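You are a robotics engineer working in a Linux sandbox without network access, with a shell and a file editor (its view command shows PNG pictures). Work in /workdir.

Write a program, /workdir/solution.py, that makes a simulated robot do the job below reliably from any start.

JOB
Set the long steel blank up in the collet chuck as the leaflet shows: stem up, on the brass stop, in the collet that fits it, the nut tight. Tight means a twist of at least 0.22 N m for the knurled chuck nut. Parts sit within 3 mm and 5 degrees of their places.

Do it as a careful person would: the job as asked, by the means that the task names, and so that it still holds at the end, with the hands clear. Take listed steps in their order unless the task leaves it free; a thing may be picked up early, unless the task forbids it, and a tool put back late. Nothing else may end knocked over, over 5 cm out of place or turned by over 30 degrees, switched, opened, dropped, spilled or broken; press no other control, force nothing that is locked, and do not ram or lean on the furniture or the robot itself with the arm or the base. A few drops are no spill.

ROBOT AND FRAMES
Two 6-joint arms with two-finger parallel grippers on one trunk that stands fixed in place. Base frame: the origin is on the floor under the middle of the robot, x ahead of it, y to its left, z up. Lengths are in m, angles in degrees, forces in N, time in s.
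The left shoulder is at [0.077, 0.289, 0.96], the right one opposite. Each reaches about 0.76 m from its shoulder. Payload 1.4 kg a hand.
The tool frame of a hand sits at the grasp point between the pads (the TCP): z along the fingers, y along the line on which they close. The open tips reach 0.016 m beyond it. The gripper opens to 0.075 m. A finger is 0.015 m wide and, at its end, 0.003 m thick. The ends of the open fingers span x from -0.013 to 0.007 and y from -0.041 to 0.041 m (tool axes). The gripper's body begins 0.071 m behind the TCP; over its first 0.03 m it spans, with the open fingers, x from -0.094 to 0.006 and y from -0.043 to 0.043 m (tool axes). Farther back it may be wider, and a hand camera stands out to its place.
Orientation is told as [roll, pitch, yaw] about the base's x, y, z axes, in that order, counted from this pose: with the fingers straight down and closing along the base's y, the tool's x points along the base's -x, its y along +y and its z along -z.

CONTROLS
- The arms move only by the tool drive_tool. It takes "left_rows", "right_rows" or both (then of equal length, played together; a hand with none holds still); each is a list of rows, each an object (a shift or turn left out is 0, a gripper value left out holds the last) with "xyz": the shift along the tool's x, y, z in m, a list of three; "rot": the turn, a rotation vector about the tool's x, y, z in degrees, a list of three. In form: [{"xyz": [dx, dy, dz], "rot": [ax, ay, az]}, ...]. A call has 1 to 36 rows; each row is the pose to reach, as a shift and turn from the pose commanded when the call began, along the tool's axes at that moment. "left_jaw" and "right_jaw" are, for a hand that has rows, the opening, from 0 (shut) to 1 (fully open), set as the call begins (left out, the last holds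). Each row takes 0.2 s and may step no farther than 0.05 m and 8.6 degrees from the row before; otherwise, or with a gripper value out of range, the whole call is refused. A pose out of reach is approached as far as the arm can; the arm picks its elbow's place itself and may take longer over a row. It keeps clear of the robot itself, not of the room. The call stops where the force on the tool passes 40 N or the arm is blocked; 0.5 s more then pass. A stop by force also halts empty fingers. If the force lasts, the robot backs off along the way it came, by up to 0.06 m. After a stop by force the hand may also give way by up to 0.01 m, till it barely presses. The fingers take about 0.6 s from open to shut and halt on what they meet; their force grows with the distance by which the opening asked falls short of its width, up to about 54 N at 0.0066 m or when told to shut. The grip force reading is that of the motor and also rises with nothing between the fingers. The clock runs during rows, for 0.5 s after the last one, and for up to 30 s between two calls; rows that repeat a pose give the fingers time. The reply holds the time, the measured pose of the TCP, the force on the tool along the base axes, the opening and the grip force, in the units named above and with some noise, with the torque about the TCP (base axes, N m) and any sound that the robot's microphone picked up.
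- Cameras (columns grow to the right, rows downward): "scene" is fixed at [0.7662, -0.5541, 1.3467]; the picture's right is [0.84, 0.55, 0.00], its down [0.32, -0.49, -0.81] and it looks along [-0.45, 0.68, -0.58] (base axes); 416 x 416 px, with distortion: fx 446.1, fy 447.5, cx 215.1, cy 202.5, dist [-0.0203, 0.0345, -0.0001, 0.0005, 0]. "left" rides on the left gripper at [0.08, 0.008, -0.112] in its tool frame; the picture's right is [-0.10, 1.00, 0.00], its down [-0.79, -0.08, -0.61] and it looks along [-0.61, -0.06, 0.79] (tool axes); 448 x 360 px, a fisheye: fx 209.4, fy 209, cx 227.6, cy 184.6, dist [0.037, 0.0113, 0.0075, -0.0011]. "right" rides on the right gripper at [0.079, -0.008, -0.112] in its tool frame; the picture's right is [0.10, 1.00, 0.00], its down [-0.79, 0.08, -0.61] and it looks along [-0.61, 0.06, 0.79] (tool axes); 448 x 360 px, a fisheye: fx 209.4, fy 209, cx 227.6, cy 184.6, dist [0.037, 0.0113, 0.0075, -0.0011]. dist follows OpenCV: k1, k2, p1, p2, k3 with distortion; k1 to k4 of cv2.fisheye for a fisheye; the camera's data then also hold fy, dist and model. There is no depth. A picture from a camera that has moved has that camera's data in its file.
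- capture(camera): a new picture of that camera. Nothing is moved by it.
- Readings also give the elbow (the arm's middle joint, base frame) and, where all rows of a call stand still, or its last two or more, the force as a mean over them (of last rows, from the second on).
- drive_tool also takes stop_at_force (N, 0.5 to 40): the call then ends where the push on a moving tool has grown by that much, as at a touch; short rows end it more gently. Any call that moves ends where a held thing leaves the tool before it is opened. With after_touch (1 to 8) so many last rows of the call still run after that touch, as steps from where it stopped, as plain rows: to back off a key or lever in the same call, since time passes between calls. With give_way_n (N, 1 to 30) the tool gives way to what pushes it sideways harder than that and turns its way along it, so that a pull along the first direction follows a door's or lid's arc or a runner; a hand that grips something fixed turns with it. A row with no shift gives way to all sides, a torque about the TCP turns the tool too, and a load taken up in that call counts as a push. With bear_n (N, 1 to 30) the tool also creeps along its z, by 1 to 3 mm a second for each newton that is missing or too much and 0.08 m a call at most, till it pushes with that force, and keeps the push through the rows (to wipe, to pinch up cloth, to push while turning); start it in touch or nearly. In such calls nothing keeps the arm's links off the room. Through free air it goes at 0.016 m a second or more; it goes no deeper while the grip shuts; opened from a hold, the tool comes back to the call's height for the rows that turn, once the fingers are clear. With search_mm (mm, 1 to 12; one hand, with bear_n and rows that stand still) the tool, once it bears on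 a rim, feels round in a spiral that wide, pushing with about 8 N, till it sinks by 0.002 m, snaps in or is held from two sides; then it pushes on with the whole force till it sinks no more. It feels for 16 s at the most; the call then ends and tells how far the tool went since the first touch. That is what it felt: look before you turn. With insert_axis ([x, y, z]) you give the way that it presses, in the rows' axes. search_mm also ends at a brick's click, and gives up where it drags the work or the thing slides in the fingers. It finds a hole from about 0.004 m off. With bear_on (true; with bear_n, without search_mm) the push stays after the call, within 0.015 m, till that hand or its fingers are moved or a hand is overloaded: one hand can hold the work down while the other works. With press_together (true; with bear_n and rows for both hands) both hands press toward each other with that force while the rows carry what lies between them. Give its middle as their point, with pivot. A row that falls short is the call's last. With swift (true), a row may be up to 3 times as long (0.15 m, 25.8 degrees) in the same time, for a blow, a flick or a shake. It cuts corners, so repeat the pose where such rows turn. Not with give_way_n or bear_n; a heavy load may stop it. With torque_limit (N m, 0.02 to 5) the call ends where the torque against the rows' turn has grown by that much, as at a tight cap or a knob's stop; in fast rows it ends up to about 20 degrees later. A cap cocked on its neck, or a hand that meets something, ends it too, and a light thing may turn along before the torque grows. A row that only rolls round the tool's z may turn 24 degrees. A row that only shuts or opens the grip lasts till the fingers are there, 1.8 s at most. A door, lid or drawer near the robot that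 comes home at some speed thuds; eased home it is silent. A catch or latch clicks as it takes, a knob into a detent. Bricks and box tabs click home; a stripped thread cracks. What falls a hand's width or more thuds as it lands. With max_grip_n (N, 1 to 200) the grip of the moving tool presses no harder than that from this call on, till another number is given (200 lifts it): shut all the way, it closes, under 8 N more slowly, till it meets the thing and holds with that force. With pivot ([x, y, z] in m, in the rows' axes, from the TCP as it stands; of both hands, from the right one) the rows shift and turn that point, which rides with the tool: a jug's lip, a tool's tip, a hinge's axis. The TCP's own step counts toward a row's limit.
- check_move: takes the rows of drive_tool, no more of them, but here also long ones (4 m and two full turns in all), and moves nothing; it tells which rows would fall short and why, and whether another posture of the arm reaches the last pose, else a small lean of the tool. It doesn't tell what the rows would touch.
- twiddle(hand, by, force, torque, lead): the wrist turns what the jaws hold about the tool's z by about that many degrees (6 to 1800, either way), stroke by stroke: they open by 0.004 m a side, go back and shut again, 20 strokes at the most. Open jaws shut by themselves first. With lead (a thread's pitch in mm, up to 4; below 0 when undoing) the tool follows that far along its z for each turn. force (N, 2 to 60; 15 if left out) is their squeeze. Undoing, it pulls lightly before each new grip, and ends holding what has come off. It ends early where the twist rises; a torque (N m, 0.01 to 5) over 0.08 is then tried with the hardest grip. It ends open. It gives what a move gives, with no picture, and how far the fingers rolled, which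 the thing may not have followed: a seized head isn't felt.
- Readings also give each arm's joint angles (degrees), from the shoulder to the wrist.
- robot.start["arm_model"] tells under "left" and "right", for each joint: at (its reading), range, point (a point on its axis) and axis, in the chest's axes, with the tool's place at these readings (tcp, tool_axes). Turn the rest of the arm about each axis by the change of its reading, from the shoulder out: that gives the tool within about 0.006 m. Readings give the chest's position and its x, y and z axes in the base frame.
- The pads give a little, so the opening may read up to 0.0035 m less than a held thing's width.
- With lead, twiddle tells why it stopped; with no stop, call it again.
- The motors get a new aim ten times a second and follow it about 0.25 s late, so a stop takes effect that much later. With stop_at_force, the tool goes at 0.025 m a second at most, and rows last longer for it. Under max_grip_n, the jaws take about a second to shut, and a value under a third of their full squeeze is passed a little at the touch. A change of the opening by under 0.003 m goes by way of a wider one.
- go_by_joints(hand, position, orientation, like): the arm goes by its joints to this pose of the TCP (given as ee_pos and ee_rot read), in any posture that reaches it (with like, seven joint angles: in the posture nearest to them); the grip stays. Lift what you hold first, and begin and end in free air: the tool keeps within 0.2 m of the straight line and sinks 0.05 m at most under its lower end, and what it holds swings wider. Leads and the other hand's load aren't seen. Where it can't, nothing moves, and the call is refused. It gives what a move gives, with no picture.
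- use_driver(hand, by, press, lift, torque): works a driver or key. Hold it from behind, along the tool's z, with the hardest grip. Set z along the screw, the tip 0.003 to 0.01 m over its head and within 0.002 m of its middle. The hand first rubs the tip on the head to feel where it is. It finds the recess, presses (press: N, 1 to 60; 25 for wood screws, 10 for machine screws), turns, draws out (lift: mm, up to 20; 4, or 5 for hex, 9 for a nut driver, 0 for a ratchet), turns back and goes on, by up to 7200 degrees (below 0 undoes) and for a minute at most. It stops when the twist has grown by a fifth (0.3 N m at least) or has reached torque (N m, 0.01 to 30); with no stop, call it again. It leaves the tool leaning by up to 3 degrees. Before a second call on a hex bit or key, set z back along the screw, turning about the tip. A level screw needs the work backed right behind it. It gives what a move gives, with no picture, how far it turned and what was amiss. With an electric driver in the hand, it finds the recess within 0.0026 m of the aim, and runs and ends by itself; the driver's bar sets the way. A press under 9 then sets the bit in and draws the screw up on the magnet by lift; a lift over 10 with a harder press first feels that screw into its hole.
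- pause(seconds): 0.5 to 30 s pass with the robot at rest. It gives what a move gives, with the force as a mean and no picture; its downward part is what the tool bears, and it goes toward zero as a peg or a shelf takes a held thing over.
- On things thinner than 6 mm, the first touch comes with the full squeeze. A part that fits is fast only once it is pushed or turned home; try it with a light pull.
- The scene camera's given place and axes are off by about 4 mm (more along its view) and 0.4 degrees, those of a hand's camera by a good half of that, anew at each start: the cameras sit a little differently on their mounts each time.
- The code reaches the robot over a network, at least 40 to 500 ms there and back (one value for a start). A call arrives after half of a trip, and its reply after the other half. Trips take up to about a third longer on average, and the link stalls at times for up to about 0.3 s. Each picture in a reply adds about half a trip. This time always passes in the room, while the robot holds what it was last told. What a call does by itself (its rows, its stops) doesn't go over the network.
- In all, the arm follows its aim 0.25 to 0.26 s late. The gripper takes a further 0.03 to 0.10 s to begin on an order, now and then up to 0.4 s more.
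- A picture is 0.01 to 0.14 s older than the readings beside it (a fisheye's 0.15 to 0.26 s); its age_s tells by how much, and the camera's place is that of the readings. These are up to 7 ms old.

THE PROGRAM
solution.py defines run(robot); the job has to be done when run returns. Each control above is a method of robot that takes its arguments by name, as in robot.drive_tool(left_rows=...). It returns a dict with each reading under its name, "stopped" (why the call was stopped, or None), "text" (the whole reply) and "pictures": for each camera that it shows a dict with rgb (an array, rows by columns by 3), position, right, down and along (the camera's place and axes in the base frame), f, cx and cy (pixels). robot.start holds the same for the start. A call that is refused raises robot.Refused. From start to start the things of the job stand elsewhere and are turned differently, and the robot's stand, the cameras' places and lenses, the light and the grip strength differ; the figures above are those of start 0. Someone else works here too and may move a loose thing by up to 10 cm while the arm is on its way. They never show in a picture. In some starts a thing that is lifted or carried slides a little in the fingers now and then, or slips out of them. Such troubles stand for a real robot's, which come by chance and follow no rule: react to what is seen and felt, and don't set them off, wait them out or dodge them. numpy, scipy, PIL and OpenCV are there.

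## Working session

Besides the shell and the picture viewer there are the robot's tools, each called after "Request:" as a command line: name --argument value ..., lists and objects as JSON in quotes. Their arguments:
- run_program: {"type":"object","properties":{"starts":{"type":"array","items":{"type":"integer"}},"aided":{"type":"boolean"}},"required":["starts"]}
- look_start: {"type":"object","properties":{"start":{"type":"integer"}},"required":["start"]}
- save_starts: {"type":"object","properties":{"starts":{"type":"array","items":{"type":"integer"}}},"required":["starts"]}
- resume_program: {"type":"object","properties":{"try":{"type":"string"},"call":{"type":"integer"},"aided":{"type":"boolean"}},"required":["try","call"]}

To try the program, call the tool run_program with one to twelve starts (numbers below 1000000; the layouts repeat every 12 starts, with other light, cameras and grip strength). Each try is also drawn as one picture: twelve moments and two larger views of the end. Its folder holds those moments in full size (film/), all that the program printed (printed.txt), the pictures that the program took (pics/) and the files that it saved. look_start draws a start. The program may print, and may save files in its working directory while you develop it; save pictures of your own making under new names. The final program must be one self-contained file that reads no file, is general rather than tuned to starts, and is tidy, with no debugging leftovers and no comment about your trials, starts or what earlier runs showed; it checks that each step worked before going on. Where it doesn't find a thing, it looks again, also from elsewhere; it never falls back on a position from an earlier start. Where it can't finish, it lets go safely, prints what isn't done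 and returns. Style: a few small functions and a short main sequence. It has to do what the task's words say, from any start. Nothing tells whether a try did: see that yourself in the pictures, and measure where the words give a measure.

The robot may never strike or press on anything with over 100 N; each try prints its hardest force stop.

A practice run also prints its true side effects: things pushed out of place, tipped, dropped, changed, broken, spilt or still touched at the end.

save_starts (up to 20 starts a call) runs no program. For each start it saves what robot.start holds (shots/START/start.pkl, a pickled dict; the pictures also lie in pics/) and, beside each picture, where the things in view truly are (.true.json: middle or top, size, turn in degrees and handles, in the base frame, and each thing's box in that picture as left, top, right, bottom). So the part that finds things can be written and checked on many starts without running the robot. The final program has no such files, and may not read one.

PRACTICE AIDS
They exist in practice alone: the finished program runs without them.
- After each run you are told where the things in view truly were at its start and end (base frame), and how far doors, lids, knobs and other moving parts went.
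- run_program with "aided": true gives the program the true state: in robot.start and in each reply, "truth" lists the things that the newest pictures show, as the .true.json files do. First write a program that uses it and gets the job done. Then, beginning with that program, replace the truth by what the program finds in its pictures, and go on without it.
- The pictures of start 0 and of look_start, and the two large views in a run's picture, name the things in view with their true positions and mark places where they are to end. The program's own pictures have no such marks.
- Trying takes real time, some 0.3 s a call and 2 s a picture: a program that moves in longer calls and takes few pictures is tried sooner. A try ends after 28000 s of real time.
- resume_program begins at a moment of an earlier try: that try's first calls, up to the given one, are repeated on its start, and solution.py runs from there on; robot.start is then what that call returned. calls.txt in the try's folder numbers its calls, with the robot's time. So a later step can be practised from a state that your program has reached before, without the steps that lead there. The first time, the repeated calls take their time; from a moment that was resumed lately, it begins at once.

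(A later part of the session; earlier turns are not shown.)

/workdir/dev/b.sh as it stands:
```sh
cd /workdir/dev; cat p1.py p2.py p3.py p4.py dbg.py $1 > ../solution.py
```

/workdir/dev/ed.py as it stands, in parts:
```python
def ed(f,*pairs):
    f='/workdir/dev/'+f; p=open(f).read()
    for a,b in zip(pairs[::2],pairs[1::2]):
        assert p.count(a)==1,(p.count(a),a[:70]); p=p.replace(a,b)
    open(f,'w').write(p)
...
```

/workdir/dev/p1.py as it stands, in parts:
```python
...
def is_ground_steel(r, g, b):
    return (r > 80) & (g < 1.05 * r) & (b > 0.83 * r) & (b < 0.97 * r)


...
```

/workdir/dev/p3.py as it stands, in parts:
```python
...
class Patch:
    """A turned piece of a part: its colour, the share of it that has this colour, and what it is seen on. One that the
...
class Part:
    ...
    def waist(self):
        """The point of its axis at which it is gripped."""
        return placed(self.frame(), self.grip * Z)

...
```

```bash
cd /workdir/dev; cat p3.py
```

```text
# ---------------------------------------------------------------- the parts

def margins(x, y, z, roll, pitch):
    """How far a part may be shifted (mm) and tilted (degrees) about the place where it is gripped."""
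    return np.array([x * MM, y * MM, z * MM, roll * DEG, pitch * DEG, 1e-6])


LOOSE = margins(4, 4, 4, 8, 8)


class Patch:
    """A turned piece of a part: its colour, the share of it that has this colour, and what it is seen on. One that the
    rest of the part may hide is granted some likeness in any case."""

    def __init__(self, colour, fill, ground, radius, low, high, granted=0):
        self.colour, self.fill, self.ground, self.granted = colour, fill, ground, granted
        self.middle, circle = (low + high) / 2 * MM * Z, heading(np.arange(12) * 30 * DEG)
        heights = np.interp(circle[:, :1], [-0.7, 0.7], [low, high]) * Z
        self.probes = np.r_[0.7 * radius * circle + 0.85 * heights + 0.15 * heights.mean(0),
                            (radius + 5) * circle + heights + 3 * circle[:, :1] * Z] * MM

    def likeness(self, views, places, axis):
        """For each of these places of the part's foot, how much the views look like the piece, alone on its ground."""
        total, weight = 0, 0.2 * len(views) ** 0.5
        for view in views:
            sight = places - view.camera()[:3, 3]
            side = unit(np.cross(axis, sight))
            axes = np.stack([np.cross(axis, side) * np.sign(sight @ axis)[:, None], side, axis + 0 * side], 1)
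            colours = view.colours(places[:, None] + self.probes @ axes)
            seen, same, ground = (mask.reshape(-1, 2, 12).mean(2).T for mask in
                                  (np.isfinite(colours[0]), self.colour(*colours), self.ground(*colours)))
            (inside, outside), ground = same / (seen + 1e-3), ground[1] / (seen[1] + 1e-3)
            like = np.minimum(inside / self.fill, 1) * (1 - outside) ** 2 * np.minimum(0.45 + ground, 1)
            total, weight = total + like * seen.prod(0), weight + seen.prod(0)
        return self.granted + (1 - self.granted) * total / weight


class Outline:
    """The outline of a convex turned piece of a part, at which a tint falls off."""

    def __init__(self, tint, *profile):
        self.tint, self.solid = tint, turned_solid(*profile)

    def marks(self, view, frame):
        """Points of the part along the outline in a view, and the outward normals in the picture."""
        pixels = view.pixels(placed(frame, self.solid))
        hull = cv2.convexHull(np.float32(pixels), returnPoints=False)[:, 0]
        hull = np.r_[hull, hull[0]]
        sides = np.diff(pixels[hull], axis=0)
        run = np.r_[0, np.cumsum(norm(sides, axis=1))]
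        spots = np.arange(0.01, run[-1], 2.5)
        points = np.transpose([np.interp(spots, run, column) for column in self.solid[hull].T])
        return points, unit(sides[np.searchsorted(run, spots) - 1] @ [[0, -1], [1, 0]])

    def contrast(self, view, pixels, normals):
        fall = view.tone(self.tint, pixels - normals) - view.tone(self.tint, pixels + normals)
        return np.clip(np.nan_to_num(fall if fall.ndim == 2 else norm(fall, axis=2)) / 25, -0.3, 1 / self.tint.ndim)


class Band(Outline):
    """A painted band round a part; its two edges show where it faces the camera."""

    def marks(self, view, frame):
        first, second = self.solid.reshape(2, -1, 3)
        face = unit(np.cross(np.cross(Z, first), second - first))
        shown = (face * unit(placed(inv(frame), view.camera()[:3, 3]) - first)).sum(1) > 0.3
        points, across = np.r_[first[shown], second[shown]], np.r_[second[shown], first[shown]]
        here, onward, beyond = (view.pixels(placed(frame, at)) for at in (points, points + np.cross(Z, points) / 99, across))
        normals = unit(onward - here) @ [[0, -1], [1, 0]]
        return points, normals * np.sign(((here - beyond) * normals).sum(1, keepdims=True))


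class Bore(Outline):
    """The edge of a hole in an end of a part; it shows while that end faces the camera."""

    def marks(self, view, frame):
        points, normals = super().marks(view, frame)
        sight = unit(placed(inv(frame), view.camera()[:3, 3]) - self.solid.mean(0))
        shown = np.full(len(points), sight[2] * (1 if self.solid[0, 2] else -1) > 0.3)
        return points[shown], normals[shown]


class Part:
    """A turned part. Its frame lies at its foot, z along its axis. Sizes (mm) are its radius, its length, where it is
    gripped and how far the fingertips reach past that; heights those of its foot where it stands, meets the chuck, is
    let go and sits; looks the tilts at which it can rest, each with the patches that it then shows, the usual one first."""

    def __init__(self, belief, name, sizes, heights, looks, outlines, sleeve=None):
        self.belief, self.name, self.looks, self.outlines, self.sleeve = belief, name, looks, outlines, sleeve
        self.radius, self.length, self.grip, self.depth = np.multiply(sizes, MM)
        self.stand, self.rim, self.drop, self.seat = np.multiply(heights, MM)
        self.rim_spheres = turned_solid((sizes[0] - 3, 3), (sizes[0] - 3, sizes[1] / 3))[::8]
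        self.anchor, self.holder, self.fallen, self.sleeved = None, None, False, False
        belief.put(name + " swell", np.zeros(3), 0.5)

    def put(self, frame, doubt, holder=None, sleeved=False):
        """Take the part to be at this pose, within these margins."""
        self.anchor, self.holder, self.sleeved = inv(holder.tcp()) @ frame if holder else frame, holder, sleeved
        self.belief.put(self.name, np.zeros(6), doubt)

    def conform(self, sigma):
        """If the part is where it was put, within these margins, hold it to that; tell whether it is."""
        off = self.belief[self.name]
        doubt = self.belief.spread(self.name) + np.diag(sigma ** 2 + margins(0.7, 0.7, 0.7, 1.5, 1.5) ** 2)
        log('  conform', self.name, round(off @ inv(doubt) @ off, 1), (off[:5] / [MM, MM, MM, DEG, DEG]).round(1))
        if off @ inv(doubt) @ off > 16:
            return False
        self.belief.update([self.name], lambda: (self.belief[self.name] / sigma)[:, None] / 10, trust=10)
        return True

    def rests_flat(self):
        """Hold the part to the level on which it was found; heights are less sure far from the chuck."""
        level = 1 + (norm(self.foot()[:2] - self.belief["chuck"][:2]) / 0.11) ** 2
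        return self.conform(margins(level, 99, 99, 99, 1) if is_lying(self.frame()) else margins(99, 99, level, 0.5, 0.5))

    def frame(self):
        frame = self.anchor @ pose(self.grip * Z) @ pose(*self.belief[self.name].reshape(2, 3)) @ pose(-self.grip * Z)
        return self.holder.tcp() @ frame if self.holder else frame

    def foot(self):
        return self.frame()[:3, 3]

    def waist(self):
        """The point of its axis at which it is gripped."""
        return placed(self.frame(), self.grip * Z)

    def likeness(self, view):
        """How well a view shows the part's colour where the part is taken to be."""
        frame = self.frame()
        patch = min(self.looks, key=lambda look: abs(np.cos(look[0] * DEG) - frame[2, 2]))[1]
        return patch.likeness([view], frame[None, :3, 3], frame[:3, 2])[0]

    def posts(self):
        frame = self.frame()
        spine = placed(frame, np.linspace(0, self.length * Z, 6)[0 if frame[2, 2] < 0.9 else 5:])
        return [(x, y, self.radius, z + self.radius * norm(frame[:2, 2])) for x, y, z in spine]

    def attitudes(self, tilt, level):
        """Its poses when it rests with this tilt at this height; half a turn will do where its ends have one colour."""
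        height = {0: self.grip, 180: self.length - self.grip}.get(tilt, self.radius)
        turns = [0] if tilt % 180 == 0 else range(90, 270, 15) if self.name in ("stop", "nut") else range(0, 360, 15)
        return [pose((BENCH + level + height) * Z, turn * DEG * Z) @ pose(turn=tilt * DEG * Y) @ pose(-self.grip * Z)
                for turn in turns]


def is_lying(frame):
    return abs(frame[2, 2]) < 0.7


def make_parts(belief):
    brass, black = Patch(is_brass, 0.9, is_green, 8, 0, 30), Patch(is_black, 0.85, is_green, 21, 0, 24)
    head, band = Patch(is_red, 0.35, is_green, 12.8, 26, 36), Patch(is_red, 0.3, is_green, 18, 27.5, 27.5)
    cone, shank = Patch(is_steel, 0.6, is_green, 10, 0, 22), Patch(is_ground_steel, 0.8, lambda r, g, b: r < 115, 6, 0, 62)
    stem = Patch(is_black, 0.3, lambda r, g, b: g > 55, 2.1, 66, 85)
    low_stem = Patch(lambda r, g, b: r < 45, 0.3, lambda r, g, b: g > 45, 2.1, 66, 85, 0.25)
    tail, sleeve = Patch(is_steel, 0.7, is_green, 10.3, 0, 0), Patch(is_white, 0.55, is_grey, 10.5, 0, 15)
    return [Part(belief, "stop", (8.3, 30, 23, 7), (0, 76, 66, 20), [(0, brass), (90, brass)],
                 [Outline(YELLOW, (6.8, 0), (7.8, 1), (7.8, 28.5), (6.4, 29.8))]),
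            Part(belief, "collet", (13, 36, 30, 19), (0, 76, 69, 50), [(0, head), (82, head, cone), (180, tail, band)],
                 [Band(RED, (10.25, 35.8), (7.55, 35.8)), Band(RED, (12.3, 25.7), (12.8, 29.5)),
                  Outline(ANY_TINT, (8.35, 0), (12.8, 29), (10.1, 35.8))]),
            Part(belief, "blank", (6, 85, 49, 7), (10, 86, 54, 50),
                 [(0, stem, sleeve), (0, stem), (90, shank, low_stem), (105, shank, low_stem)],
                 [Outline(-BRIGHT, (2.1, 66.5), (2.1, 83.6)), Outline(ANY_TINT, (5, 0), (5.8, 1), (5.8, 61.8), (2.1, 66.5))],
                 [sleeve, Outline(BRIGHT, (11, 0.5), (11, 14.5))]),
            Part(belief, "nut", (21, 26, 15, 7), (0, 93, 70, 68), [(tilt, black) for tilt in (0, 90, 180, 270)],
                 [Outline(-BRIGHT, (20.9, 0), (20.9, 20), (16.5, 25.3)), Bore(ANY_TINT, (7.1, 25.3)), Bore(-BRIGHT, (15.9, 0))])]


def spot(bench, views, part, level, tilt, *patches):
    """Where views of the work place look most like a part that rests at this level with this tilt: (likeness, frame)."""
    def coloured(views, cells):
        return sum(cv2.dilate(np.uint8(patches[0].colour(*colours)), np.ones((cells, cells))) - 0.5 * np.isfinite(colours[0])
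                   for colours in (view.colours(places) for view in views)) > 0

    centre, attitudes = bench.chuck(0) + 0.08 * bench.leaflet[:3, 0], part.attitudes(tilt, level)
    places = grid(np.r_[centre[:2], placed(attitudes[0], patches[0].middle)[2]], 0.36, 2 * MM)
    if part.name == "blank" and tilt:  # much else is grey: only what has turned so since the first views counts
        places = places[coloured(views, 3) & ~coloured(bench.views[:8], 3)]
    else:
        places = places[coloured(views, 11)]
    places = places[bench.vacant(places)]
    if not len(places):
        return
    feet = [places - attitude[:3, :3] @ patches[0].middle for attitude in attitudes]
    like = np.prod([[patch.likeness(views, at, attitude[:3, 2]) for at, attitude in zip(feet, attitudes)]
                    for patch in patches], 0) ** (1 / len(patches))
    nearby = [norm((places - part.waist())[:, :2], axis=1) < 0.08] if part.fallen and part.anchor is not None else []
    for searched in [True, True] + nearby:
        turn, best = np.unravel_index((like * searched).argmax(), like.shape)
        distance = norm(places - places[best], axis=1)
        peak = (distance < 0.007) & (like[turn] >= 0.9 * like[turn, best])
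        yield like[turn, best], pose(feet[turn][peak].mean(0), rotvec(attitudes[turn]))
        like[:, distance < 0.03] = 0


GUESSES = np.random.default_rng(0).normal(size=(1000, 6))


def snap(view, part, outlines):
    """The likely change of a part's pose at which its outlines meet the most contrast in a view."""
    frame, camera, best = part.frame(), view.camera(), np.zeros((1, 6))
    marks = [outline.marks(view, frame) for outline in outlines]
    root = np.linalg.cholesky(part.belief.spread(part.name) + np.diag([1, 1, 1, 0, 0, 0]) * MM ** 2)
    for spread in (1.2, 0.4, 0.15):
        guesses = np.r_[best, np.resize(best, GUESSES.shape) + spread * GUESSES]
        shift, turn = np.split((guesses @ root.T)[:, None], 2, axis=2)
        score = -0.005 * (guesses ** 2).sum(1) * sum(len(points) for points, _ in marks)
        for outline, (points, normals) in zip(outlines, marks):
            moved = placed(frame, points + shift + np.cross(turn, points - part.grip * Z))
            score += outline.contrast(view, view.pixels(moved, camera), normals).sum(1)
        best = guesses[np.argsort(-score)[:5]]
    return root @ best[0]


def fit(view, part, hidden=-1, credit=1):
    """Fit a part's outlines, above a hidden length, to a view; tell the share of them found there, or 0 if it is small.
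    The share passes that of the first outline, which tells the part's ends apart, by `credit` at most."""
    belief, swell = part.belief, part.name + " swell"
    outlines = part.outlines + part.sleeve[1:] if part.sleeved else part.outlines
    belief.loosen(swell, 0.22, keep=0.9)
    belief.loosen(part.name, margins(0.5, 0.5, 0.5, 0.1, 0.1))
    prior = belief.mean.copy(), belief.cov
    belief.mean[belief.slots[part.name]] += snap(view, part, outlines)
    for reach in (2.5, 2):
        rows, in_sight = [], []
        for n, outline in enumerate(outlines):
            points, normals = outline.marks(view, part.frame())
            points, normals = points[points[:, 2] > hidden], normals[points[:, 2] > hidden]
            pixels = view.pixels(placed(part.frame(), points))
            found, steep = steepest(lambda at: view.tone(outline.tint, at, 200), pixels, normals, reach)
            rows.append(np.c_[points, normals, found, np.full(len(found), n)][steep > 5])
            in_sight.append(np.isfinite(view.at(pixels)[:, 0]))
        points, normals, found, which = np.split(np.concatenate(rows), [3, 5, 7], axis=1)
        belief.mean, belief.cov = prior[0].copy(), prior[1]
        if len(points) < 12 or np.concatenate(in_sight).mean() < (0.3 if part.holder else 0.6):
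            return 0

        def misfit():
            miss = (view.pixels(placed(part.frame(), points)) - found) * normals
            return (miss.sum(1, keepdims=True) + belief[swell][which.astype(int)]) / 0.3

        belief.update([part.name, swell], misfit, trust=0.3)
    met, sought = np.bincount(np.int32(which[abs(misfit()) < 2.5]), minlength=1), [seen.sum() for seen in in_sight]
    log('   per', part.name, met, sought)
    share = min(met.sum() / sum(sought), credit + (met[0] + 1) / (sought[0] + 1))
    note_fit(view, part, found, points, share, misfit(), which)
    if share < 0.4:
        belief.mean, belief.cov = prior
    return share * (share >= 0.4)


def fit_views(views, part, frame, again=True):
    """Fit a part that rests at about this pose to several views; tell how well they show it there."""
    part.put(frame, LOOSE)
    if part.sleeve and frame[2, 2] > 0.9 and part.sleeve[0].likeness(views, frame[None, :3, 3], Z)[0] > 0.25:
        part.put(frame, margins(4, 4, 4, 1.5, 1.5), sleeved=True)
    nearest_first = sorted(views, key=lambda view: norm((view.camera() - frame)[:3, 3]))
    shares = [fit(view, part, credit=0.2 if is_lying(frame) else 1) for view in nearest_first]
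    flat = again and part.rests_flat()
    log('fit_views', part.name, np.array(shares), flat)
    if again and not flat and part.fallen:
        return fit_views(views, part, part.frame(), again=False)
    part.belief.loosen(part.name, margins(3, 3, 2, 0.3, 0.3) if flat and not is_lying(frame) else margins(3, 3, 3, 4, 4))
    return np.mean(sorted(shares)[-3:]) * (1 if flat else 0.85)


def locate(bench, views, part, least):
    """Search the whole work place for a part: (score, frame) of the best find, which is kept if it scores enough."""
    before, sleeved = part.anchor if part.anchor is None else part.frame(), part.sleeved
    rests = product((0, BOARD), part.looks) if part.fallen else [(part.stand, part.looks[0])]
    spotted = sorted((find for level, look in rests for find in spot(bench, views, part, level, *look)), key=lambda find: -find[0])
    for like, f in spotted[:6]: log('spot', part.name, round(like, 2), placed(f, part.length / 2 * Z).round(4) * 1000, f[:3, 2])
    fitted = [(like ** 0.5 * fit_views(views, part, frame), frame) for like, frame in spotted if like > max(0.2, spotted[0][0] / 2)]
    score, frame = max([(0, before)] + fitted, key=lambda find: find[0])
    if score > least:
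        fit_views(views, part, frame)
    elif fitted:
        part.put(before, LOOSE, sleeved=sleeved)
    log('locate', part.name, round(score, 2), *([] if part.anchor is None else [placed(part.frame(), part.length / 2 * Z).round(4) * 1000, part.frame()[:3, 2]]), tr(part.name))
    return score, frame


def look_round(bench, point):
    """Views of a place on the bench from several sides, by the hand that is best placed for it."""
    point = np.r_[point[:2], BENCH + 0.02]
    arm = min(bench.arms, key=lambda arm: abs(point[1] - 0.3 * arm.sign) - 0.2 * arm.calibrated - 0.2 * (arm is bench.arm))
    use(bench, arm)
    views = [bench.look(arm)]
    for turn, lean in ((-35, 15), (0, 5), (35, 15)):
        goals = (vantage(bench, arm, point, bearing(arm, point) + turn * DEG, lean * DEG, back) for back in (0.14, 0.2, 0.27))
        goal = next((goal for goal in goals if goal is not None), None)
        if goal is not None:
            travel(bench, arm, goal, JAW)
            views.append(bench.look(arm))
    return views


def hunt(bench, part):
    """Look for a part where it last was, then all over the work place. A doubtful find gets a closer look."""
    last = [] if part.anchor is None else [part.waist()]
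    for point in last + [bench.chuck(0) + bench.leaflet[:3, :2] @ shift for shift in ((0.08, 0), (0.1, -0.15), (0.08, 0.12))]:
        for least in (0.5, 0.33):
            views = look_round(bench, point)
            score, frame = locate(bench, views, part, least)
            if score > least:
                for other in [other for other in bench.loose if other is not part]:
                    locate(bench, views, other, 0.6)
                return
            part.fallen = True
            if score < 0.15:
                break
            point = placed(frame, part.length / 2 * Z)
    raise Trouble(f"the {part.name} was not found")
```

```bash
cd /workdir/dev; cat p4.py; cat dbg.py; cat inj4.py
```

```text
# ---------------------------------------------------------------- taking a part

TIPS, SQUEEZE, BUMP, REGRIP = 0.016, 40, 22, 5
OPENINGS = ((0.018, 0, 0), (0.009, 0.002, 2.5), (0.008, 0.006, 9))  # spare width, safety margin given up, extra effort


def use(bench, arm):
    """Make an arm the working one."""
    if arm is not bench.arm:
        park(bench, bench.arm)
        bench.arm = arm
    if not arm.calibrated:
        calibrate(bench, arm)
    if not arm.calibrated:
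        bench.arms.remove(arm)
        raise Lost(f"the {arm.side} hand does not see the chuck")


def grip_at(part, yaw, lean):
    """The pose of the TCP, in a part's frame, that grips it with this yaw and lean."""
    return hand_pose(part.grip * Z, yaw * DEG, lean * DEG) @ pose((part.depth - TIPS) * Z)


def backed(tcp):
    """The pose from which the hand comes to a grip."""
    return pose(0.018 * Z) @ tcp @ pose(-0.03 * Z)


def effort(bench, arm, poses, width, but, slack=0):
    """How awkward it is to work through these poses."""
    total = 0
    for tcp in poses:
        total += strain(bench, arm, tcp, width, but, slack=slack) if total < np.inf else 0
    return total + norm(arm.readings_at(poses[0])[4:]) ** 2 / 4 if total < np.inf else total


def plan_seating(bench, arm, part, grip):
    """The best pose of a part, held with this grip, where it is let go in the chuck: (effort, frame)."""
    frames = [pose(bench.chuck(part.drop), turn * DEG * Z) for turn in range(0, 360, 10)]
    return min(((effort(bench, arm, [frame @ grip, pose(0.07 * Z) @ frame @ grip], 2 * part.radius + 0.012, ["nose"]), frame)
                for frame in frames), key=lambda option: option[0])


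def over_floor(part, frame, tcp, width):
    """A grip drawn back until the open fingers clear what the part rests on; None if they would then miss it."""
    centre = placed(frame, part.grip * Z)
    tips = placed(tcp, np.concatenate([(FINGER[1:4] + width / 2 * Y) * [1, side, 1] for side in (1, -1)])) - centre
    if not is_lying(frame):
        return pose(max(0, 0.002 - tips[:, 2].min() - (part.grip if frame[2, 2] > 0 else part.length - part.grip)) * Z) @ tcp
    up = unit(np.cross(frame[:3, 2], tcp[:3, 1]))
    up *= np.sign(up[2])
    lift = max(0, 0.0015 - part.radius - tips[:, 2].min()) / up[2]
    return pose(lift * up) @ tcp if (tips @ up).min() + lift < -0.0015 else None


def holds(bench, part, frame, step=5, skews=(0,)):
    """The ways to hold a part that rests at a pose: {(arm, lean to the part's axis): (effort, pose of the TCP, opening)}.
    Fingers that come down askew, and wider open, turn the part into line as they close."""
    found, level = {}, np.arctan2(frame[2, 1], frame[2, 0]) / DEG * is_lying(frame)
    centre = pose(placed(frame, part.grip * Z))
    for skew, yaw, lean, arm in product(skews, range(0, 360, 2 * step), range(-180, 180, step), bench.arms):
        lined_up = centre @ pose(turn=skew * DEG * Z) @ inv(centre) @ frame
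        grip = lined_up @ grip_at(part, level + yaw, lean)
        for spare, slack, cost in OPENINGS if grip[2, 2] < -0.55 and arm.room(grip) > 0 else ():
            width = 2 * part.radius + spare + 0.5 * MM * abs(skew)
            cost += 8 * abs(grip[2, 1]) * is_lying(frame) + abs(skew) / 5
            tcp, least = over_floor(part, lined_up, grip, width), found.get((arm, lean), [np.inf])[0]
            if tcp is not None and cost < least:
                cost += effort(bench, arm, [tcp, backed(tcp), pose(0.025 * Z) @ tcp], width, [part.name], slack)
                if cost < least and bench.clearance(arm.spheres(tcp, 2 * part.radius), [part.name]) > 0.002 - slack:
                    found[arm, lean] = cost, tcp, width
    return found


def is_bare(bench, places):
    """Under which of these places most views show the bare bench."""
    colours = [view.colours(places * [1, 1, 0] + BENCH * Z) for view in bench.views]
    return sum(is_green(*colour) - 0.5 * np.isfinite(colour[0]) for colour in colours) > 0


def free_spots(bench, part):
    """A few places on the bare bench, well off its front edge, with room round them and near the robot."""
    def awkwardness(place):
        room = bench.clearance(np.r_[place + 0.05 * Z, 0][None], [part.name])
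        return 0.3 * min(norm(place - arm.shoulder) for arm in bench.arms) - min(room, 0.06)

    places, spots = grid(bench.chuck(0), 0.25, 0.01), []
    bare, shifts = share(is_bare(bench, places), 0, 0.033, 0.01) > 0.97, places - bench.chuck(0)
    for place in sorted(places[bare & (shifts @ bench.leaflet[:3, 0] > -0.03) & (norm(shifts, axis=2) < 0.19)], key=awkwardness):
        if all(norm(place - other) > 0.045 for other in spots):
            spots.append(place)
    return spots[:5]


def rests(bench, part):
    """For each pose in which a part could be put down, the ways to hold it there."""
    attitudes = [attitude for tilt in {look[0] for look in part.looks} for attitude in part.attitudes(tilt, 0)[::2]]
    frames = [pose(place * [1, 1, 0]) @ attitude for place in free_spots(bench, part) for attitude in attitudes]
    return [holds(bench, part, frame, 15) for frame in frames if is_bare(bench, frame[None, :3, 3])[0]]


def plan_grip(bench, part):
    """The best way to take a part: the arm, the pose of the TCP, the opening and, if the part needs a new grip on its
    way to the chuck, the pose of the TCP at which to put it down."""
    def best(options):
        return min(((options[hold][0] + ahead[hold][0], hold) for hold in options if hold in ahead),
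                   key=lambda option: option[0], default=(np.inf, None))

    ahead = {(arm, lean): (plan_seating(bench, arm, part, grip_at(part, 0, lean))[0] + abs(lean) / 15, None)
             for arm in bench.arms for lean in range(-55, 61, 5)}
    skews = (0, 20, -20, 40, -40) if part.name == "blank" and is_lying(part.frame()) else (0,)
    here = holds(bench, part, part.frame(), skews=skews)
    for options in rests(bench, part) * 3 if best(here)[0] > 2 * REGRIP else ():
        onward = best(options)[0] + REGRIP
        for ((arm, lean), (cost, tcp, _)), tilt in product(options.items(), range(-20, 21, 5)):
            hold, cost = (arm, (lean + tilt + 180) % 360 - 180), cost + onward + (tilt / 10) ** 2
            if cost < ahead.get(hold, [np.inf])[0]:
                ahead[hold] = cost, tcp
    cost, hold = best(here)
    if cost == np.inf:
        raise Trouble(f"the {part.name} is out of reach")
    log('plan', part.name, hold[0].side, hold[1], np.array([cost, here[hold][0]]), hold[0].readings_at(here[hold][1]) / DEG, 'roll', round(np.arcsin(here[hold][1][2, 1]) / DEG), 'spare', round((here[hold][2] - 2 * part.radius) * 1000), '' if ahead[hold][1] is None else ('VIA', (ahead[hold][1] @ inv(grip_at(part, 0, hold[1])))[:3, 2:].T))
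    return hold[0], *here[hold][1:], ahead[hold][1]


def watch(bench, arm, part):
    """Look at a part that rests somewhere; it must still be there. Other things may hide one that lies at the fingers."""
    view = bench.look(arm)
    may_be_hidden = is_lying(part.frame()) and norm(placed(inv(arm.tcp()), part.waist())) < 0.03
    if fit(view, part) + part.likeness(view) < 0.5 and not may_be_hidden:
        raise Lost(f"the {part.name} is not where it was")
    part.rests_flat()


def settle(arm, miss, tolerance):
    """Shift the hand until miss(), the way that it has still to go, is short; tell whether it came there. A hand that
    bears on something eases off and goes no farther."""
    gain, last = 1, np.zeros(3)
    for attempt in range(7):
        way = miss()
        log('   miss', way * 1000)
        if norm(arm.force) > BUMP:
            log('BEARS', arm.force)
            arm.shift(0.004 * unit(arm.force), 0.003)
            return norm(way / tolerance) < 3 * MM
        if norm(way / tolerance) < MM * (1 + attempt / 3):
            return True
        stuck = norm(way) > 0.007 and norm(way - last) < 0.002
        gain, last = gain * 0.6 if way @ last < 0 else max(gain, 0.8), way
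        if stuck or arm.shift(gain * way, 0.003, stop_at_force=BUMP):
            break
    return False


def is_gripping(arm, part):
    return abs(arm.width + 0.001 - 2 * part.radius) < 0.003


def pick(bench, part):
    """Take a part; tell where to put it down if it needs a new grip."""
    def miss(aim):
        watch(bench, arm, part)
        return (aim(part.frame() @ grip) - arm.tcp())[:3, 3]

    for _ in range(3):
        (arm, tcp, width, rest), planned = plan_grip(bench, part), part.frame()
        grip = inv(planned) @ tcp
        use(bench, arm)
        travel(bench, arm, arm.ascent(backed(tcp))[3], width)
        watch(bench, arm, part)
        travel(bench, arm, backed(part.frame() @ grip))
        settle(arm, lambda: miss(backed), 5)
        if norm(rotvec(inv(planned) @ part.frame())) < 6 * DEG and arm.room(part.frame() @ grip) > 0:
            break
    arm.drive(arm.line(part.frame() @ grip @ pose(-0.015 * Z), 0.005), stop_at_force=BUMP)
    watch(bench, arm, part)
    arm.drive(arm.line(part.frame() @ grip, 0.005), stop_at_force=BUMP)
    if settle(arm, lambda: miss(np.array), (1.3, 1.3, 1.5)):
        arm.drive([arm.tcp()] * 2, 0, max_grip_n=SQUEEZE)
    log('width', arm.width * 1000)
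    if not is_gripping(arm, part):
        arm.drive([arm.tcp()] * 2 + arm.line(backed(arm.tcp()), 0.008), width)
        raise Lost(f"the fingers did not get the {part.name}")
    held = inv(arm.tcp()) @ part.frame()
    held = pose(placed(held, part.grip * Z) * [1, 0, 1], np.arctan2(held[0, 2], held[2, 2]) * Y) @ pose(-part.grip * Z)
    part.put(arm.tcp() @ held, IN_HAND, arm)
    arm.held = part
    arm.shift(0.025 * Z, 0.005)
    return rest


def release(arm):
    arm.let_go()
    arm.drive(arm.line(backed(arm.tcp()), 0.008))


def put_down(bench, tcp=None):
    """Put what the working hand holds on the bench: with this pose of the TCP, or where it is easiest."""
    arm, part = bench.arm, bench.arm.held
    if tcp is None:
        lean = np.arctan2(*-part.anchor[[0, 2], 2]) / DEG
        options = [(cost + abs((other - lean + 180) % 360 - 180), tcp) for options in rests(bench, part)
                   for (holder, other), (cost, tcp, _) in options.items() if holder is arm]
        if not options:
            raise Trouble(f"there is no room to put the {part.name} down")
        tcp = min(options, key=lambda option: option[0])[1]
    lowest = min(placed(tcp @ part.anchor, outline.solid)[:, 2].min() for outline in part.outlines)
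    tcp = pose(max(0, BENCH - lowest) * Z) @ tcp
    travel(bench, arm, pose(0.025 * Z) @ tcp)
    bench.look(arm)
    arm.drive(arm.line(tcp, 0.004), stop_at_force=13)
    part.fallen = True
    release(arm)


# ---------------------------------------------------------------- seating a part

IN_HAND, SLID = margins(0.6, 0.2, 0.8, 0.3, 0.8), margins(1.5, 0.2, 6, 0.3, 1.5)


def track(bench, arm, part, turn=0):
    """Look how a part sits in the fingers: as it did, turned by `turn` about the pads, or slid down."""
    def share(frame, doubt):
        part.put(frame, doubt, arm)
        return fit(view, part)

    view = bench.look(arm)
    frame = arm.tcp() @ part.anchor
    turned = frame @ pose(part.grip * Z, turn * Y) @ pose(-part.grip * Z)
    if abs(turn) > 3 * DEG and share(turned, IN_HAND) > share(frame, IN_HAND) - 0.03:
        log('TURNED', turn / DEG)
        frame = turned
    slid_share, slid, shift = share(frame, SLID), part.frame(), norm(bench.belief[part.name][:3])
    if slid_share + min(shift / 0.025, 0.2) > share(frame, IN_HAND) + 0.17:
        log('SLID')
        part.put(slid, IN_HAND, arm)
    note_held(bench, part)


def insert(bench, arm, part):
    """Carry a part to the chuck and lower it into place; tell whether it went in. Where its foot is stopped and the
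    hand gives way sideways, it may have turned in the fingers."""
    def miss():
        track(bench, arm, part)
        return over_rim[:3, 3] - part.foot()

    clear, left = max(post[3] for post in bench.posts["nose"]) + 0.02, np.zeros(3)
    for attempt, offset in enumerate((0, -0.001, -0.0025, 0.002)):
        grip = inv(part.frame()) @ arm.tcp()
        cost, frame = plan_seating(bench, arm, part, grip)
        if cost == np.inf:
            break
        travel(bench, arm, pose((clear - frame[2, 3]) * Z) @ frame @ grip)
        track(bench, arm, part, -left[0] / part.grip)
        frame[:3, 3] = bench.chuck(part.drop - 0.001) + offset * np.cross(arm.tcp()[:3, 1], Z)
        over_rim = pose((part.rim + 0.007 - part.drop) * Z) @ frame
        if (not arm.drive(arm.line(over_rim @ inv(part.frame()) @ arm.tcp(), 0.004), stop_at_force=BUMP)
                and settle(arm, miss, (0.6, 0.6, 4) if part.name in ("blank", "nut") else (1, 1, 4))):
            stopped = arm.shift(frame[:3, 3] - part.foot(), 0.003, stop_at_force=9 + 2 * attempt)
            log('insert', bool(stopped), (part.foot() - bench.chuck(0)) * 1000, arm.force)
        left = placed(inv(part.frame()), frame[:3, 3])
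        if left[2] > -0.006 and norm(left[:2]) < 0.004:
            return True
    arm.shift((clear - part.foot()[2]) * Z, 0.008)
    return False


def seat_error(view, part):
    """How far over its seat a view shows a part in the chuck; infinite if it is not there."""
    before, hidden = part.frame(), -1 if part.name == "nut" else part.rim - part.seat
    part.put(pose(np.r_[part.belief["chuck"][:2], BENCH + part.seat]), margins(0.1, 0.1, 4, 2, 2))
    error = part.foot()[2] - BENCH - part.seat if fit(view, part, hidden) > 0.48 else np.inf
    log('seated?', part.name, round(error * 1000, 1))
    part.put(before, LOOSE)
    return error


def is_seated(bench, part):
    """Look whether a part sits in the chuck, from up to three sides. The stop shows only from right above."""
    arm, yaw = bench.arm, bearing(bench.arm, bench.chuck(0))
    if part.name == "stop":
        goals = sorted((hand_pose(bench.chuck(0.1) + 0.06 * heading(yaw + turn * DEG), yaw + turn * DEG, lean * DEG)
                        for turn in range(-110, 111, 10) for lean in (-10, 0, 10)), key=lambda goal: strain(bench, arm, goal, 0.05))
    else:
        goals = [vantage(bench, arm, bench.chuck(0.085), yaw + turn * DEG, 25 * DEG, 0.08) for turn in (0, 30, -30)]
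    for goal in [goal for goal in goals[:3] if goal is not None]:
        travel(bench, arm, goal, 0.05)
        view = bench.look(arm)
        if part.name == "stop":
            seated = view.shows(is_brass, grid(bench.chuck(0.05), 0.004, MM)).mean() > 0.5
            log('brass', seated)
        else:
            seated = abs(seat_error(view, part)) < 0.004
        if seated:
            return True
    return False


def seat(bench, part):
    """Bring a part into the chuck, wherever it is and whatever becomes of it on the way."""
    lost = part.anchor is None
    for _ in range(9):
        try:
            if lost:
                hunt(bench, part)
            rest = pick(bench, part)
            if rest is not None or not insert(bench, bench.arm, part):
                put_down(bench, rest)
            else:
                release(bench.arm)
        except Lost as trouble:
            print(trouble)
            log('LOST', trouble)
        log_truth()
        if part.anchor is not None and norm((part.foot() - bench.chuck(0))[:2]) < 0.04 and is_seated(bench, part):
            bench.loose.remove(part)
            bench.posts["nose"].append((*bench.chuck(0)[:2], part.radius, BENCH + part.seat + part.length))
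            return
        lost = True
    raise Trouble(f"the {part.name} could not be brought to the chuck")


# ---------------------------------------------------------------- the nut

PITCH, TIGHT_AT, NUT_OPENING, STEP = 1.5 * MM, 0.064, 0.054, 6
TWIST_STOP, TWIST_HELD = 0.4, 0.33  # N m; above the 0.22 asked for, since the wrist's friction shows in the reading


def on_nut(bench, grip, level, turn=0):
    """The pose of the TCP with this grip on the nut, once it has screwed it down from this level by so many degrees."""
    return pose(bench.chuck(level - turn / 360 * PITCH), -turn * DEG * Z) @ grip


def plan_stroke(bench, nut):
    """The arm that turns the nut best, its grip at the start of a stroke and the stroke's length in degrees."""
    options = []
    for arm, lean in product([arm for arm in bench.arms if arm.calibrated], (0, 15, 30)):
        grips = [grip_at(nut, -yaw, lean) for yaw in range(0, 360, STEP)]
        cost = [effort(bench, arm, [on_nut(bench, grip, TIGHT_AT), on_nut(bench, grip, 0.095)], NUT_OPENING, ["nose"])
                + lean / 5 + 0.5 * (arm is not bench.arm) for grip in grips] * 2
        options += [(max(cost[first:first + count]) + 40 / count, arm, grip, STEP * (count - 1))
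                    for first, grip in enumerate(grips) for count in range(5, 26)]
    best = min(options, key=lambda option: option[0])
    if best[0] == np.inf:
        raise Trouble("no hand reaches the nut from above")
    log('stroke plan', best[1].side, best[0], best[2][:3, 2], best[3])
    return best[1:]


def stroke(bench, nut, grip, level, span):
    """Grip the nut, turn it by `span`, let go and turn back; tell the twists that it bore if it came to a stop."""
    def turning(turns):
        return [on_nut(bench, grip, level, turn) for turn in turns]

    arm, twists = bench.arm, []
    arm.drive(turning([0, 0]), 0, max_grip_n=SQUEEZE)
    if not is_gripping(arm, nut):
        raise Trouble("the fingers did not get the nut on the chuck")
    if arm.drive(turning(range(STEP, span + 1, STEP)), torque_limit=TWIST_STOP):
        while len(twists) < 8 and sum(twist > TWIST_HELD for twist in twists) < 3:
            arm.drive([arm.tcp() @ pose(turn=-2 * DEG * arm.tcp()[2, :3])] * 2)
            twists.append(arm.torque[2])
    turned = -rotvec(arm.tcp() @ inv(grip))[2] / DEG
    log('stroke', round(turned), round(level * 1000, 1), arm.width, np.array(twists), arm.torque, arm.force)
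    arm.drive([arm.tcp()], NUT_OPENING)
    arm.drive(turning(np.linspace(turned, 0, int(abs(turned) / 7) + 2)[1:]))
    return [twist for twist in twists if twist > TWIST_HELD]


def tighten(bench, nut):
    """Screw the nut down stroke by stroke until it holds the twist."""
    def measure(expected):
        error = seat_error(bench.look(arm), nut)
        return nut.seat + error if abs(error) < 0.006 else expected

    arm, grip, span = plan_stroke(bench, nut)
    use(bench, arm)
    travel(bench, arm, on_nut(bench, grip, nut.seat + 0.027), NUT_OPENING)
    bench.look(arm)
    arm.drive(arm.line(on_nut(bench, grip, nut.seat), 0.005), stop_at_force=BUMP)
    levels, twists = [measure(nut.seat)], []
    while len(twists) < 3 and len(levels) * span < 8 * 360:
        twists += stroke(bench, nut, grip, levels[-1], span)
        levels.append(measure(levels[-1] - span / 360 * PITCH))
    if len(twists) < 3 or np.ptp(levels) < PITCH:
        raise Trouble("the nut does not run down and come tight")
    print(f"The nut went down by {np.ptp(levels) / MM:.1f} mm and bore {max(twists):.2f} N m.")


# ---------------------------------------------------------------- the job

def clear_hands(bench):
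    """Put down what is still held, and take the working hand out of the way."""
    arm = bench.arm
    if arm.held:
        put_down(bench)
    arm.drive([arm.tcp()] * 2 + arm.ascent(arm.tcp())[:3], arm.width + 0.008)
    park(bench, arm)


def run(robot):
    bench = Bench(robot)
    stop, collet, blank, nut = bench.loose
    try:
        survey(bench)
        for part in (stop, collet, blank, nut):
            seat(bench, part)
        tighten(bench, nut)
    except (Trouble, robot.Refused) as trouble:
        undone = [f"the {part.name} is not on the chuck" for part in bench.loose] + ["the nut is not tight"]
        print(f"Stopped, since {trouble}. Not done: {', '.join(undone)}.")
    try:
        clear_hands(bench)
    except (Trouble, robot.Refused) as trouble:
        print(f"The hands are not clear, since {trouble}.")


# ---- development wrapper
import pickle as _pickle, time as _time, traceback as _tb
np.set_printoptions(suppress=True, linewidth=220, precision=2)
DBG = {'log': [], 'out': [], 'truth': {}}
def log(*a): DBG['out'].append(f"[{len(DBG['log'])}] " + ' '.join(' '.join(str(x).split()) for x in a))
class _Rec:
    def __init__(s, robot):
        s.robot, s.start, s.Refused = robot, robot.start, robot.Refused
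        DBG['truth'].update({t['name']: t for t in robot.start.get('truth', [])})
    def __getattr__(s, name):
        def call(**kw):
            r = getattr(s.robot, name)(**kw)
            DBG['log'].append([name, kw, r])
            DBG['truth'].update({t['name']: t for t in r.get('truth', [])})
            extra = [l for l in r['text'].split('\n') if not l.startswith(('left', 'right', 'chest', 'clock', 'taken', 'stops so far'))]
            if r['stopped'] or extra: log('   !', name, r['stopped'], extra)
            return r
        return call
_register = Bench.register
def _reg(self, view, seen):
    px = view.pixels(list(seen.values())); P = lambda: view.pixels(np.array([p for _, p in self.landmarks()])[list(seen)])
    a = norm(P() - px, axis=1); t = view.hand(); _register(self, view, seen); d = view.hand()
    DBG['log'][-1][2]['seen'] = ([self.landmarks()[i][0] for i in seen], list(seen), px)
    log('  reg', view.arm.side[0], ''.join(map(str, seen)), a.max().round(1), norm(P() - px, axis=1).max().round(1), ((d[:3, 3] - t[:3, 3]) * 1000).round(1))
Bench.register = _reg
_look = Bench.look
def _lk(self, arm):
    v = _look(self, arm); DBG['log'][-1][2]['est'] = dict(q=v.q, width=v.width, hand=v.hand(), mount=arm.mount(), chuck=self.belief['chuck'], belief=(self.belief.mean.copy(), self.belief.cov.copy(), dict(self.belief.slots)))
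    return v
Bench.look = _lk
TN = {'stop': 'depth stop', 'collet': 'red-ringed collet', 'blank': 'long steel blank', 'nut': 'knurled chuck nut'}
def tr(n):
    t = DBG['truth'].get(TN[n]); return t and f"{n}:{np.round(np.array(t['centre']) * 1000)} tilt {t['tilt']} yaw {t['yaw']}"
def log_truth(): log('truth', *[tr(n) for n in TN])
def note_fit(view, part, found, points, share, miss, which):
    DBG['last'] = (found, points, miss, which)
    f = part.frame(); DBG['log'][-1][2].setdefault('fits', []).append((part.name, f, found, view.pixels(placed(f, points)), view.pixels(placed(f, part.length / 2 * Z)), share))
    log('  fit', part.name, round(share, 2), 'mid', (placed(f, part.length / 2 * Z) * 1000).round(1), 'd', (part.belief[part.name][:5] / [MM, MM, MM, DEG, DEG]).round(1), 'swell', part.belief[part.name + ' swell'].round(1), tr(part.name))
def note_held(bench, part):
    t = DBG['truth'].get(TN[part.name]); c = DBG['truth'].get('collet board')
    if not t: return
    ch = placed(pose(c['centre'], c['yaw'] * DEG * Z), [0.160, -0.054, 0]); f = part.frame()
    e = placed(f, part.length / 2 * Z) - bench.chuck(0) - (t['centre'] - np.r_[ch[:2], BENCH])
    log('  held', part.name, 'err', (e * 1000).round(1), 'tilt', round(np.degrees(np.arccos(f[2, 2])), 1), t['tilt'], 'foot', ((part.foot() - bench.chuck(0)) * 1000).round(1))
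_run = run
def run(robot):
    DBG.update(log=[], out=[], truth={}); t = _time.process_time()
    try: _run(_Rec(robot))
    except Exception as e: DBG['out'].append(_tb.format_exc()); print('CRASH', repr(e)[:200])
    log('cpu', _time.process_time() - t)
    open('out.txt', 'w').write('\n'.join(DBG['out']) + '\n')
    _pickle.dump((robot.start, DBG['log']), open('log.pkl', 'wb'))


# ---- drops put in for practice
_travel, _seat = travel, seat
def travel(bench, arm, goal, width=None):
    if arm.held and arm.held.name in DBG['drop']:
        DBG['drop'].remove(arm.held.name); way = route(bench, arm, goal, 0); k = min(DBG['rng'].integers(1, 6), len(way) - 1)
        arm.drive(way[:k]); part, arm.held = arm.held, None
        jolt = pose(np.r_[DBG['rng'].normal(0, .004, 2), 0]); arm.drive([jolt @ way[k - 1]])
        arm.drive([jolt @ w for w in way[k:k + 2]], 2 * part.radius + 0.006); log('DROP', part.name, part.foot() * 1000); arm.held = part
        arm.drive([arm.tcp()], 0)
    _travel(bench, arm, goal, width)
def seat(bench, part):
    if 'drop' not in DBG or part.name == 'stop':
        DBG['rng'] = np.random.default_rng(int(bench.robot.start['pictures']['left']['rgb'].sum())); DBG['drop'] = list(DROPS); DBG['failed'] = 0
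    if part.name == 'nut': return
    _seat(bench, part)
def tighten(bench, nut): pass
DROPS = ('blank',)
```

```bash
cd /workdir/dev; cat ev.sh; cat t76.py | head -70; cat ed.py; mkdir -p bak040; cp p?.py dbg.py bak040/; ls -la /tmp/cases.pkl
```

```text
export OMP_NUM_THREADS=1 OPENBLAS_NUM_THREADS=1; python3 t72.py 0 2 & python3 t72.py 1 2; wait; python3 t73.py
from t72 import *
G={}
for c in C: G.setdefault((c['run'],tuple(c['rel'].round(4))),[]).append(c)
for key,cs in G.items():
    tot=np.zeros(120)
    for c in cs:
        b,W,part,true,f=setup(c)
        for k in range(120):
            F=pose(true,3*k*DEG*Z)@pose(turn=c['tilt']*DEG*Y)@pose(-.0425*Z); ins=placed(F,np.linspace(.003,.06,12)[:,None]*Z); st=placed(F,np.linspace(.07,.082,5)[:,None]*Z)
            tot[k]+=sum(v.shows(is_steel,ins).mean()+.5*v.shows(is_black,st).mean() for v in W)
    k=np.convolve(np.r_[tot[-2:],tot,tot[:2]],[1,2,3,2,1],'valid').argmax()
    for c in cs: c['dir']=3*k
    print(key[0][1:3]+key[0][9:],round((3*k-c['truth']['yaw'])%360),round(tot[k]/len(cs)/6,2),end='; ')
pickle.dump(C,open('/tmp/cases.pkl','wb'))
def ed(f,*pairs):
    f='/workdir/dev/'+f; p=open(f).read()
    for a,b in zip(pairs[::2],pairs[1::2]):
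        assert p.count(a)==1,(p.count(a),a[:70]); p=p.replace(a,b)
    open(f,'w').write(p)
def sec(f,a,b,new):
    f='/workdir/dev/'+f; p=open(f).read(); i=p.index(a); j=p.index(b,i+1) if b else len(p)
    open(f,'w').write(p[:i]+new+p[j:])
-rw-r--r-- 1 agent agent 405439389 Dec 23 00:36 /tmp/cases.pkl
```

```bash
cd /workdir/dev; cat t72.py; cat t73.py; cat t77.py
```

```text
# evaluates the search for a fallen blank: t72.py k of
from off import *
import time
C=pickle.load(open('/tmp/cases.pkl','rb'))
def setup(c):
    b=Bench(R0(c['start'])); S.DBG['log']=[[0,0,{}]]; S.DBG['out']=[]
    def mk(p):
        arm=b.arms[p[0]=='right']; arm.q,arm.width=p[2],p[3]; v=View(p[1],arm); v.r={'est':p[4]}; return v
    restore(b,type('V',(),{'r':{'est':c['new'][-1][4]}}))
    b.views=[mk(p) for p in c['old']]; W=[mk(p) for p in c['new']]; scene=View(c['scene'])
    if 'leaf' not in c: c['leaf']=find_leaflet([scene],next(chuck_candidates([scene])))
    b.leaflet=c['leaf']; b.posts=find_posts(b); b.views+=W; b.loose=b.loose[2:]
    part=b.loose[0]; part.fallen=True; true=c['rel']+b.chuck(0)
    f=pose(true,c.get('dir',0)*DEG*Z)@pose(turn=c['tilt']*DEG*Y)@pose(-.0425*Z)
    return b,W,part,true,f
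if __name__=='__main__':
  res=[]
  for i,c in enumerate(C):
    if i%int(sys.argv[2])!=int(sys.argv[1]) or c['n']>1: continue
    b,W,part,true,f=setup(c); vis=sum(np.isfinite(v.colours(true[None])[0][0]) for v in W)
    part.put(pose(np.r_[np.random.default_rng(i).normal(0,.04,2),0])@f,LOOSE); t=time.time()
    good=lambda F,tol=.008,c=.95: norm(placed(F,.0425*Z)-true)<tol and F[:3,2]@f[:3,2]>c
    sp=[]; fv,so=S.fit_views,S.spot; sc=[]
    def spot_(*a):
        for x in so(*a): sp.append(x); yield x
    def rec(views,part,frame,again=True):
        r=fv(views,part,frame,again)
        if again and views is W: sc.append((r*[l for l,F in sp if F is frame][0]**.5,good(part.frame())))
        return r
    S.fit_views,S.spot=rec,spot_; score,frame=locate(b,W,part,0); S.fit_views,S.spot=fv,so
    res.append((i,c['run'],c['call'],c['n'],int(vis),float(score),bool(score and good(part.frame())),max([0]+[s for s,g in sc if g]),max([0]+[s for s,g in sc if not g]),max([0]+[l for l,F in sp if good(F,.02,.85)]),time.time()-t))
  pickle.dump(res,open(f'/tmp/res{sys.argv[1]}.pkl','wb'))
import pickle,numpy as np,sys
R=sorted(pickle.load(open('/tmp/res0.pkl','rb'))+pickle.load(open('/tmp/res1.pkl','rb')))
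print('n',len(R),'visible',sum(r[4]>=3 for r in R),'right>.5',sum(r[6] and r[5]>.5 for r in R),'right>.33',sum(r[6] and r[5]>.33 for r in R),'right',sum(r[6] for r in R),'wrong>.33',sum(not r[6] and r[5]>.33 for r in R),'wrong>.5',sum(not r[6] and r[5]>.5 for r in R),'spotted',sum(r[9]>0 for r in R),'t',np.mean([r[10] for r in R]).round())
print('; '.join(f"#{r[0]} {r[1][1:3]}_{r[1][9:]} v{r[4]} {r[7]:.2f}/{r[8]:.2f} l{r[9]:.2f}".replace('0.','.') for r in R if (not r[6] or r[5]<.33) and (r[4]>=3 or r[5]>.33)))
from t72 import *
tiles=[]
for i in map(int,sys.argv[1:]):
    c=C[i]; b,W,part,true,f=setup(c); part.put(pose(np.r_[np.random.default_rng(i).normal(0,.04,2),0])@f,LOOSE)
    score,frame=locate(b,W,part,0); F=part.frame(); sh=[l for l in S.DBG['out'] if 'fit_views' in l][-1][20:]
    lk=[round(float(p.likeness(W,f[None,:3,3],f[:3,2])[0]),2) for p in part.looks[2][1:]]
    s2=fit_views(W,part,f); sh2=S.DBG['out'][-1][20:]
    print(i,round(score,2),sh,((placed(F,.0425*Z)-true)*1000).round(),round(F[:3,2]@f[:3,2],2),'| true',lk,round(s2,2),sh2,((placed(part.frame(),.0425*Z)-true)*1000).round())
    sp=np.linspace(0,.085,12)[:,None]*Z
    for v in W:
        t=zoom(v,np.clip(v.pixels(true),0,440),50,50,1.6,pts=[placed(F,sp)],gain=1.2); cv2.putText(t,str(i),(2,14),0,.5,(0,255,255)); tiles.append(t)
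mont(tiles,'/workdir/v/m.png',8,1)
```

```bash
cd /workdir/dev; python3 t73.py; python3 - <<'E'
from ed import *
ed('p4.py',"part.waist())) < 0.03\n    if fit","part.waist())) < 0.06\n    if fit")
ed('p3.py',"Patch(is_ground_steel, 0.8,","Patch(is_ground_steel, 0.65,")
ed('p1.py',"return (r > 80) & (g < 1.05 * r) & (b > 0.83 * r) & (b < 0.97 * r)","return (r > 75) & (g < 1.07 * r) & (b > 0.83 * r) & (b < 0.98 * r)")
E
sh b.sh; sh ev.sh > /tmp/ev.out 2>&1 &
sleep 570; cat /tmp/ev.out
```

```text
n 69 visible 68 right>.5 54 right>.33 56 right 58 wrong>.33 8 wrong>.5 3 spotted 65 t 20.0
#2 30_52 v4 .44/.44 l.47; #12 30_57 v4 .00/.70 l.70; #19 30_59 v4 .58/.59 l.77; #30 30_59 v4 .73/.27 l.62; #42 31_52 v4 .25/.24 l.48; #47 31_60 v3 .00/.24 l.00; #74 40_49 v3 .48/.48 l.58; #80 40_50 v4 .00/.35 l.00; #84 40_55 v4 .35/.22 l.49; #85 40_55 v4 .00/.37 l.00; #90 40_56 v4 .00/.42 l.00; #91 40_56 v4 .00/.34 l.37
```

```bash
for i in $(seq 57); do [ -s /tmp/ev.out ] && break; sleep 10; done; cat /tmp/ev.out
```

```text
n 69 visible 68 right>.5 57 right>.33 57 right 59 wrong>.33 7 wrong>.5 3 spotted 64 t 18.0
#2 30_52 v4 .00/.13 l.00; #12 30_57 v4 .00/.67 l.76; #30 30_59 v4 .73/.29 l.63; #42 31_52 v4 .27/.23 l.50; #47 31_60 v3 .00/.40 l.00; #67 34_89 v4 .58/.59 l.75; #80 40_50 v4 .00/.32 l.00; #84 40_55 v4 .31/.31 l.50; #85 40_55 v4 .00/.38 l.00; #90 40_56 v4 .00/.43 l.00; #91 40_56 v4 .00/.42 l.43
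```

```bash
cd /workdir/dev; sh b.sh inj4.py; cat rb.sh o.sh s.sh r.sh; ls /workdir; ls /workdir/runs 2>/dev/null | tail -14
```

```text
#!/bin/sh
for r in "$@"; do sh r.sh $r | awk '/^==/{print; on=0} /DROP/{on=1} on' | sed -E 's/ blank:/ T/; s/ blank / /; s/ roll 0 spare 18//'; done
#!/bin/sh
# o.sh RUN first last
grep -v ' reg ' /workdir/runs/$1/out.txt | grep '^\[' | sed -E 's/swell \[[^]]*\]//; s/ tilt 0 yaw[^ ]* [-0-9.]*//g; s/ \[ ?-?0\. -?0\. 1\.\]//; s/stopped in row ([0-9]+) \([a-z]+ hand\): the (force|held thing|torque)[^[]*/STOP(\1 \2) /; s/\[.stopped in.*//' | awk -F'[][]' -v a=${2:-0} -v b=${3:-9999} '$2>=a && $2<=b' | cut -c1-160
#!/bin/sh
# s.sh PREFIX : one line a run
for d in $(ls -d /workdir/runs/$1* | sort -V); do echo "$(basename $d): $(awk '/plan (stop|collet|blank|nut)/{printf "| %s %s%s ", $3, substr($4,1,1), $5; h=0} /held/&&!/thing/{if(!h){s=$0; sub(/.*err /,"",s); sub(/ foot.*/,"",s); printf "%s ", s}; h=1} /SLID/{printf "SLID%s ",$1} /LOST/{printf "LOST%s ",$1} /insert True/{printf "BLOCK%s ",$1} /! drive/&&!/torque grew/{printf "!%s ",$1}' $d/out.txt)"; done
#!/bin/sh
# r.sh PREFIX : recovery log
for d in $(ls -d /workdir/runs/$1* | sort -V); do echo "== $(basename $d)"; awk '/\] plan /{p=$3} /\] DROP/{p=$3} (/\] locate/&&$3==p)||/\] (plan|DROP|FAIL|brass|seated|SLID|insert True)/||/LOST/&&!/slipped/||/! drive/&&!/torque grew|held thing/{print} /\] plan /{h=0} /\] held/&&!h{print; h=1}' $d/out.txt | sed -E 's/array//; s/ None$//; s/ foot.*//; s/ yaw [-0-9.]*//; s/ ?\[ ?-?0\. -?0\. 1\.\ ?]//; s/(plan [a-z]+ [a-z]+ [-0-9]+ \[[^]]*\]) \[[^]]*\]/\1/; s/\[.stopped in.*//' | cut -c1-120; done
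dev
pics
runs
shots
solution.py
start0
v
039_start8122
039_start9123
040_start48
040_start49
040_start50
040_start51
040_start52
040_start53
040_start54
040_start55
040_start56
040_start57
040_start58
040_start59
```

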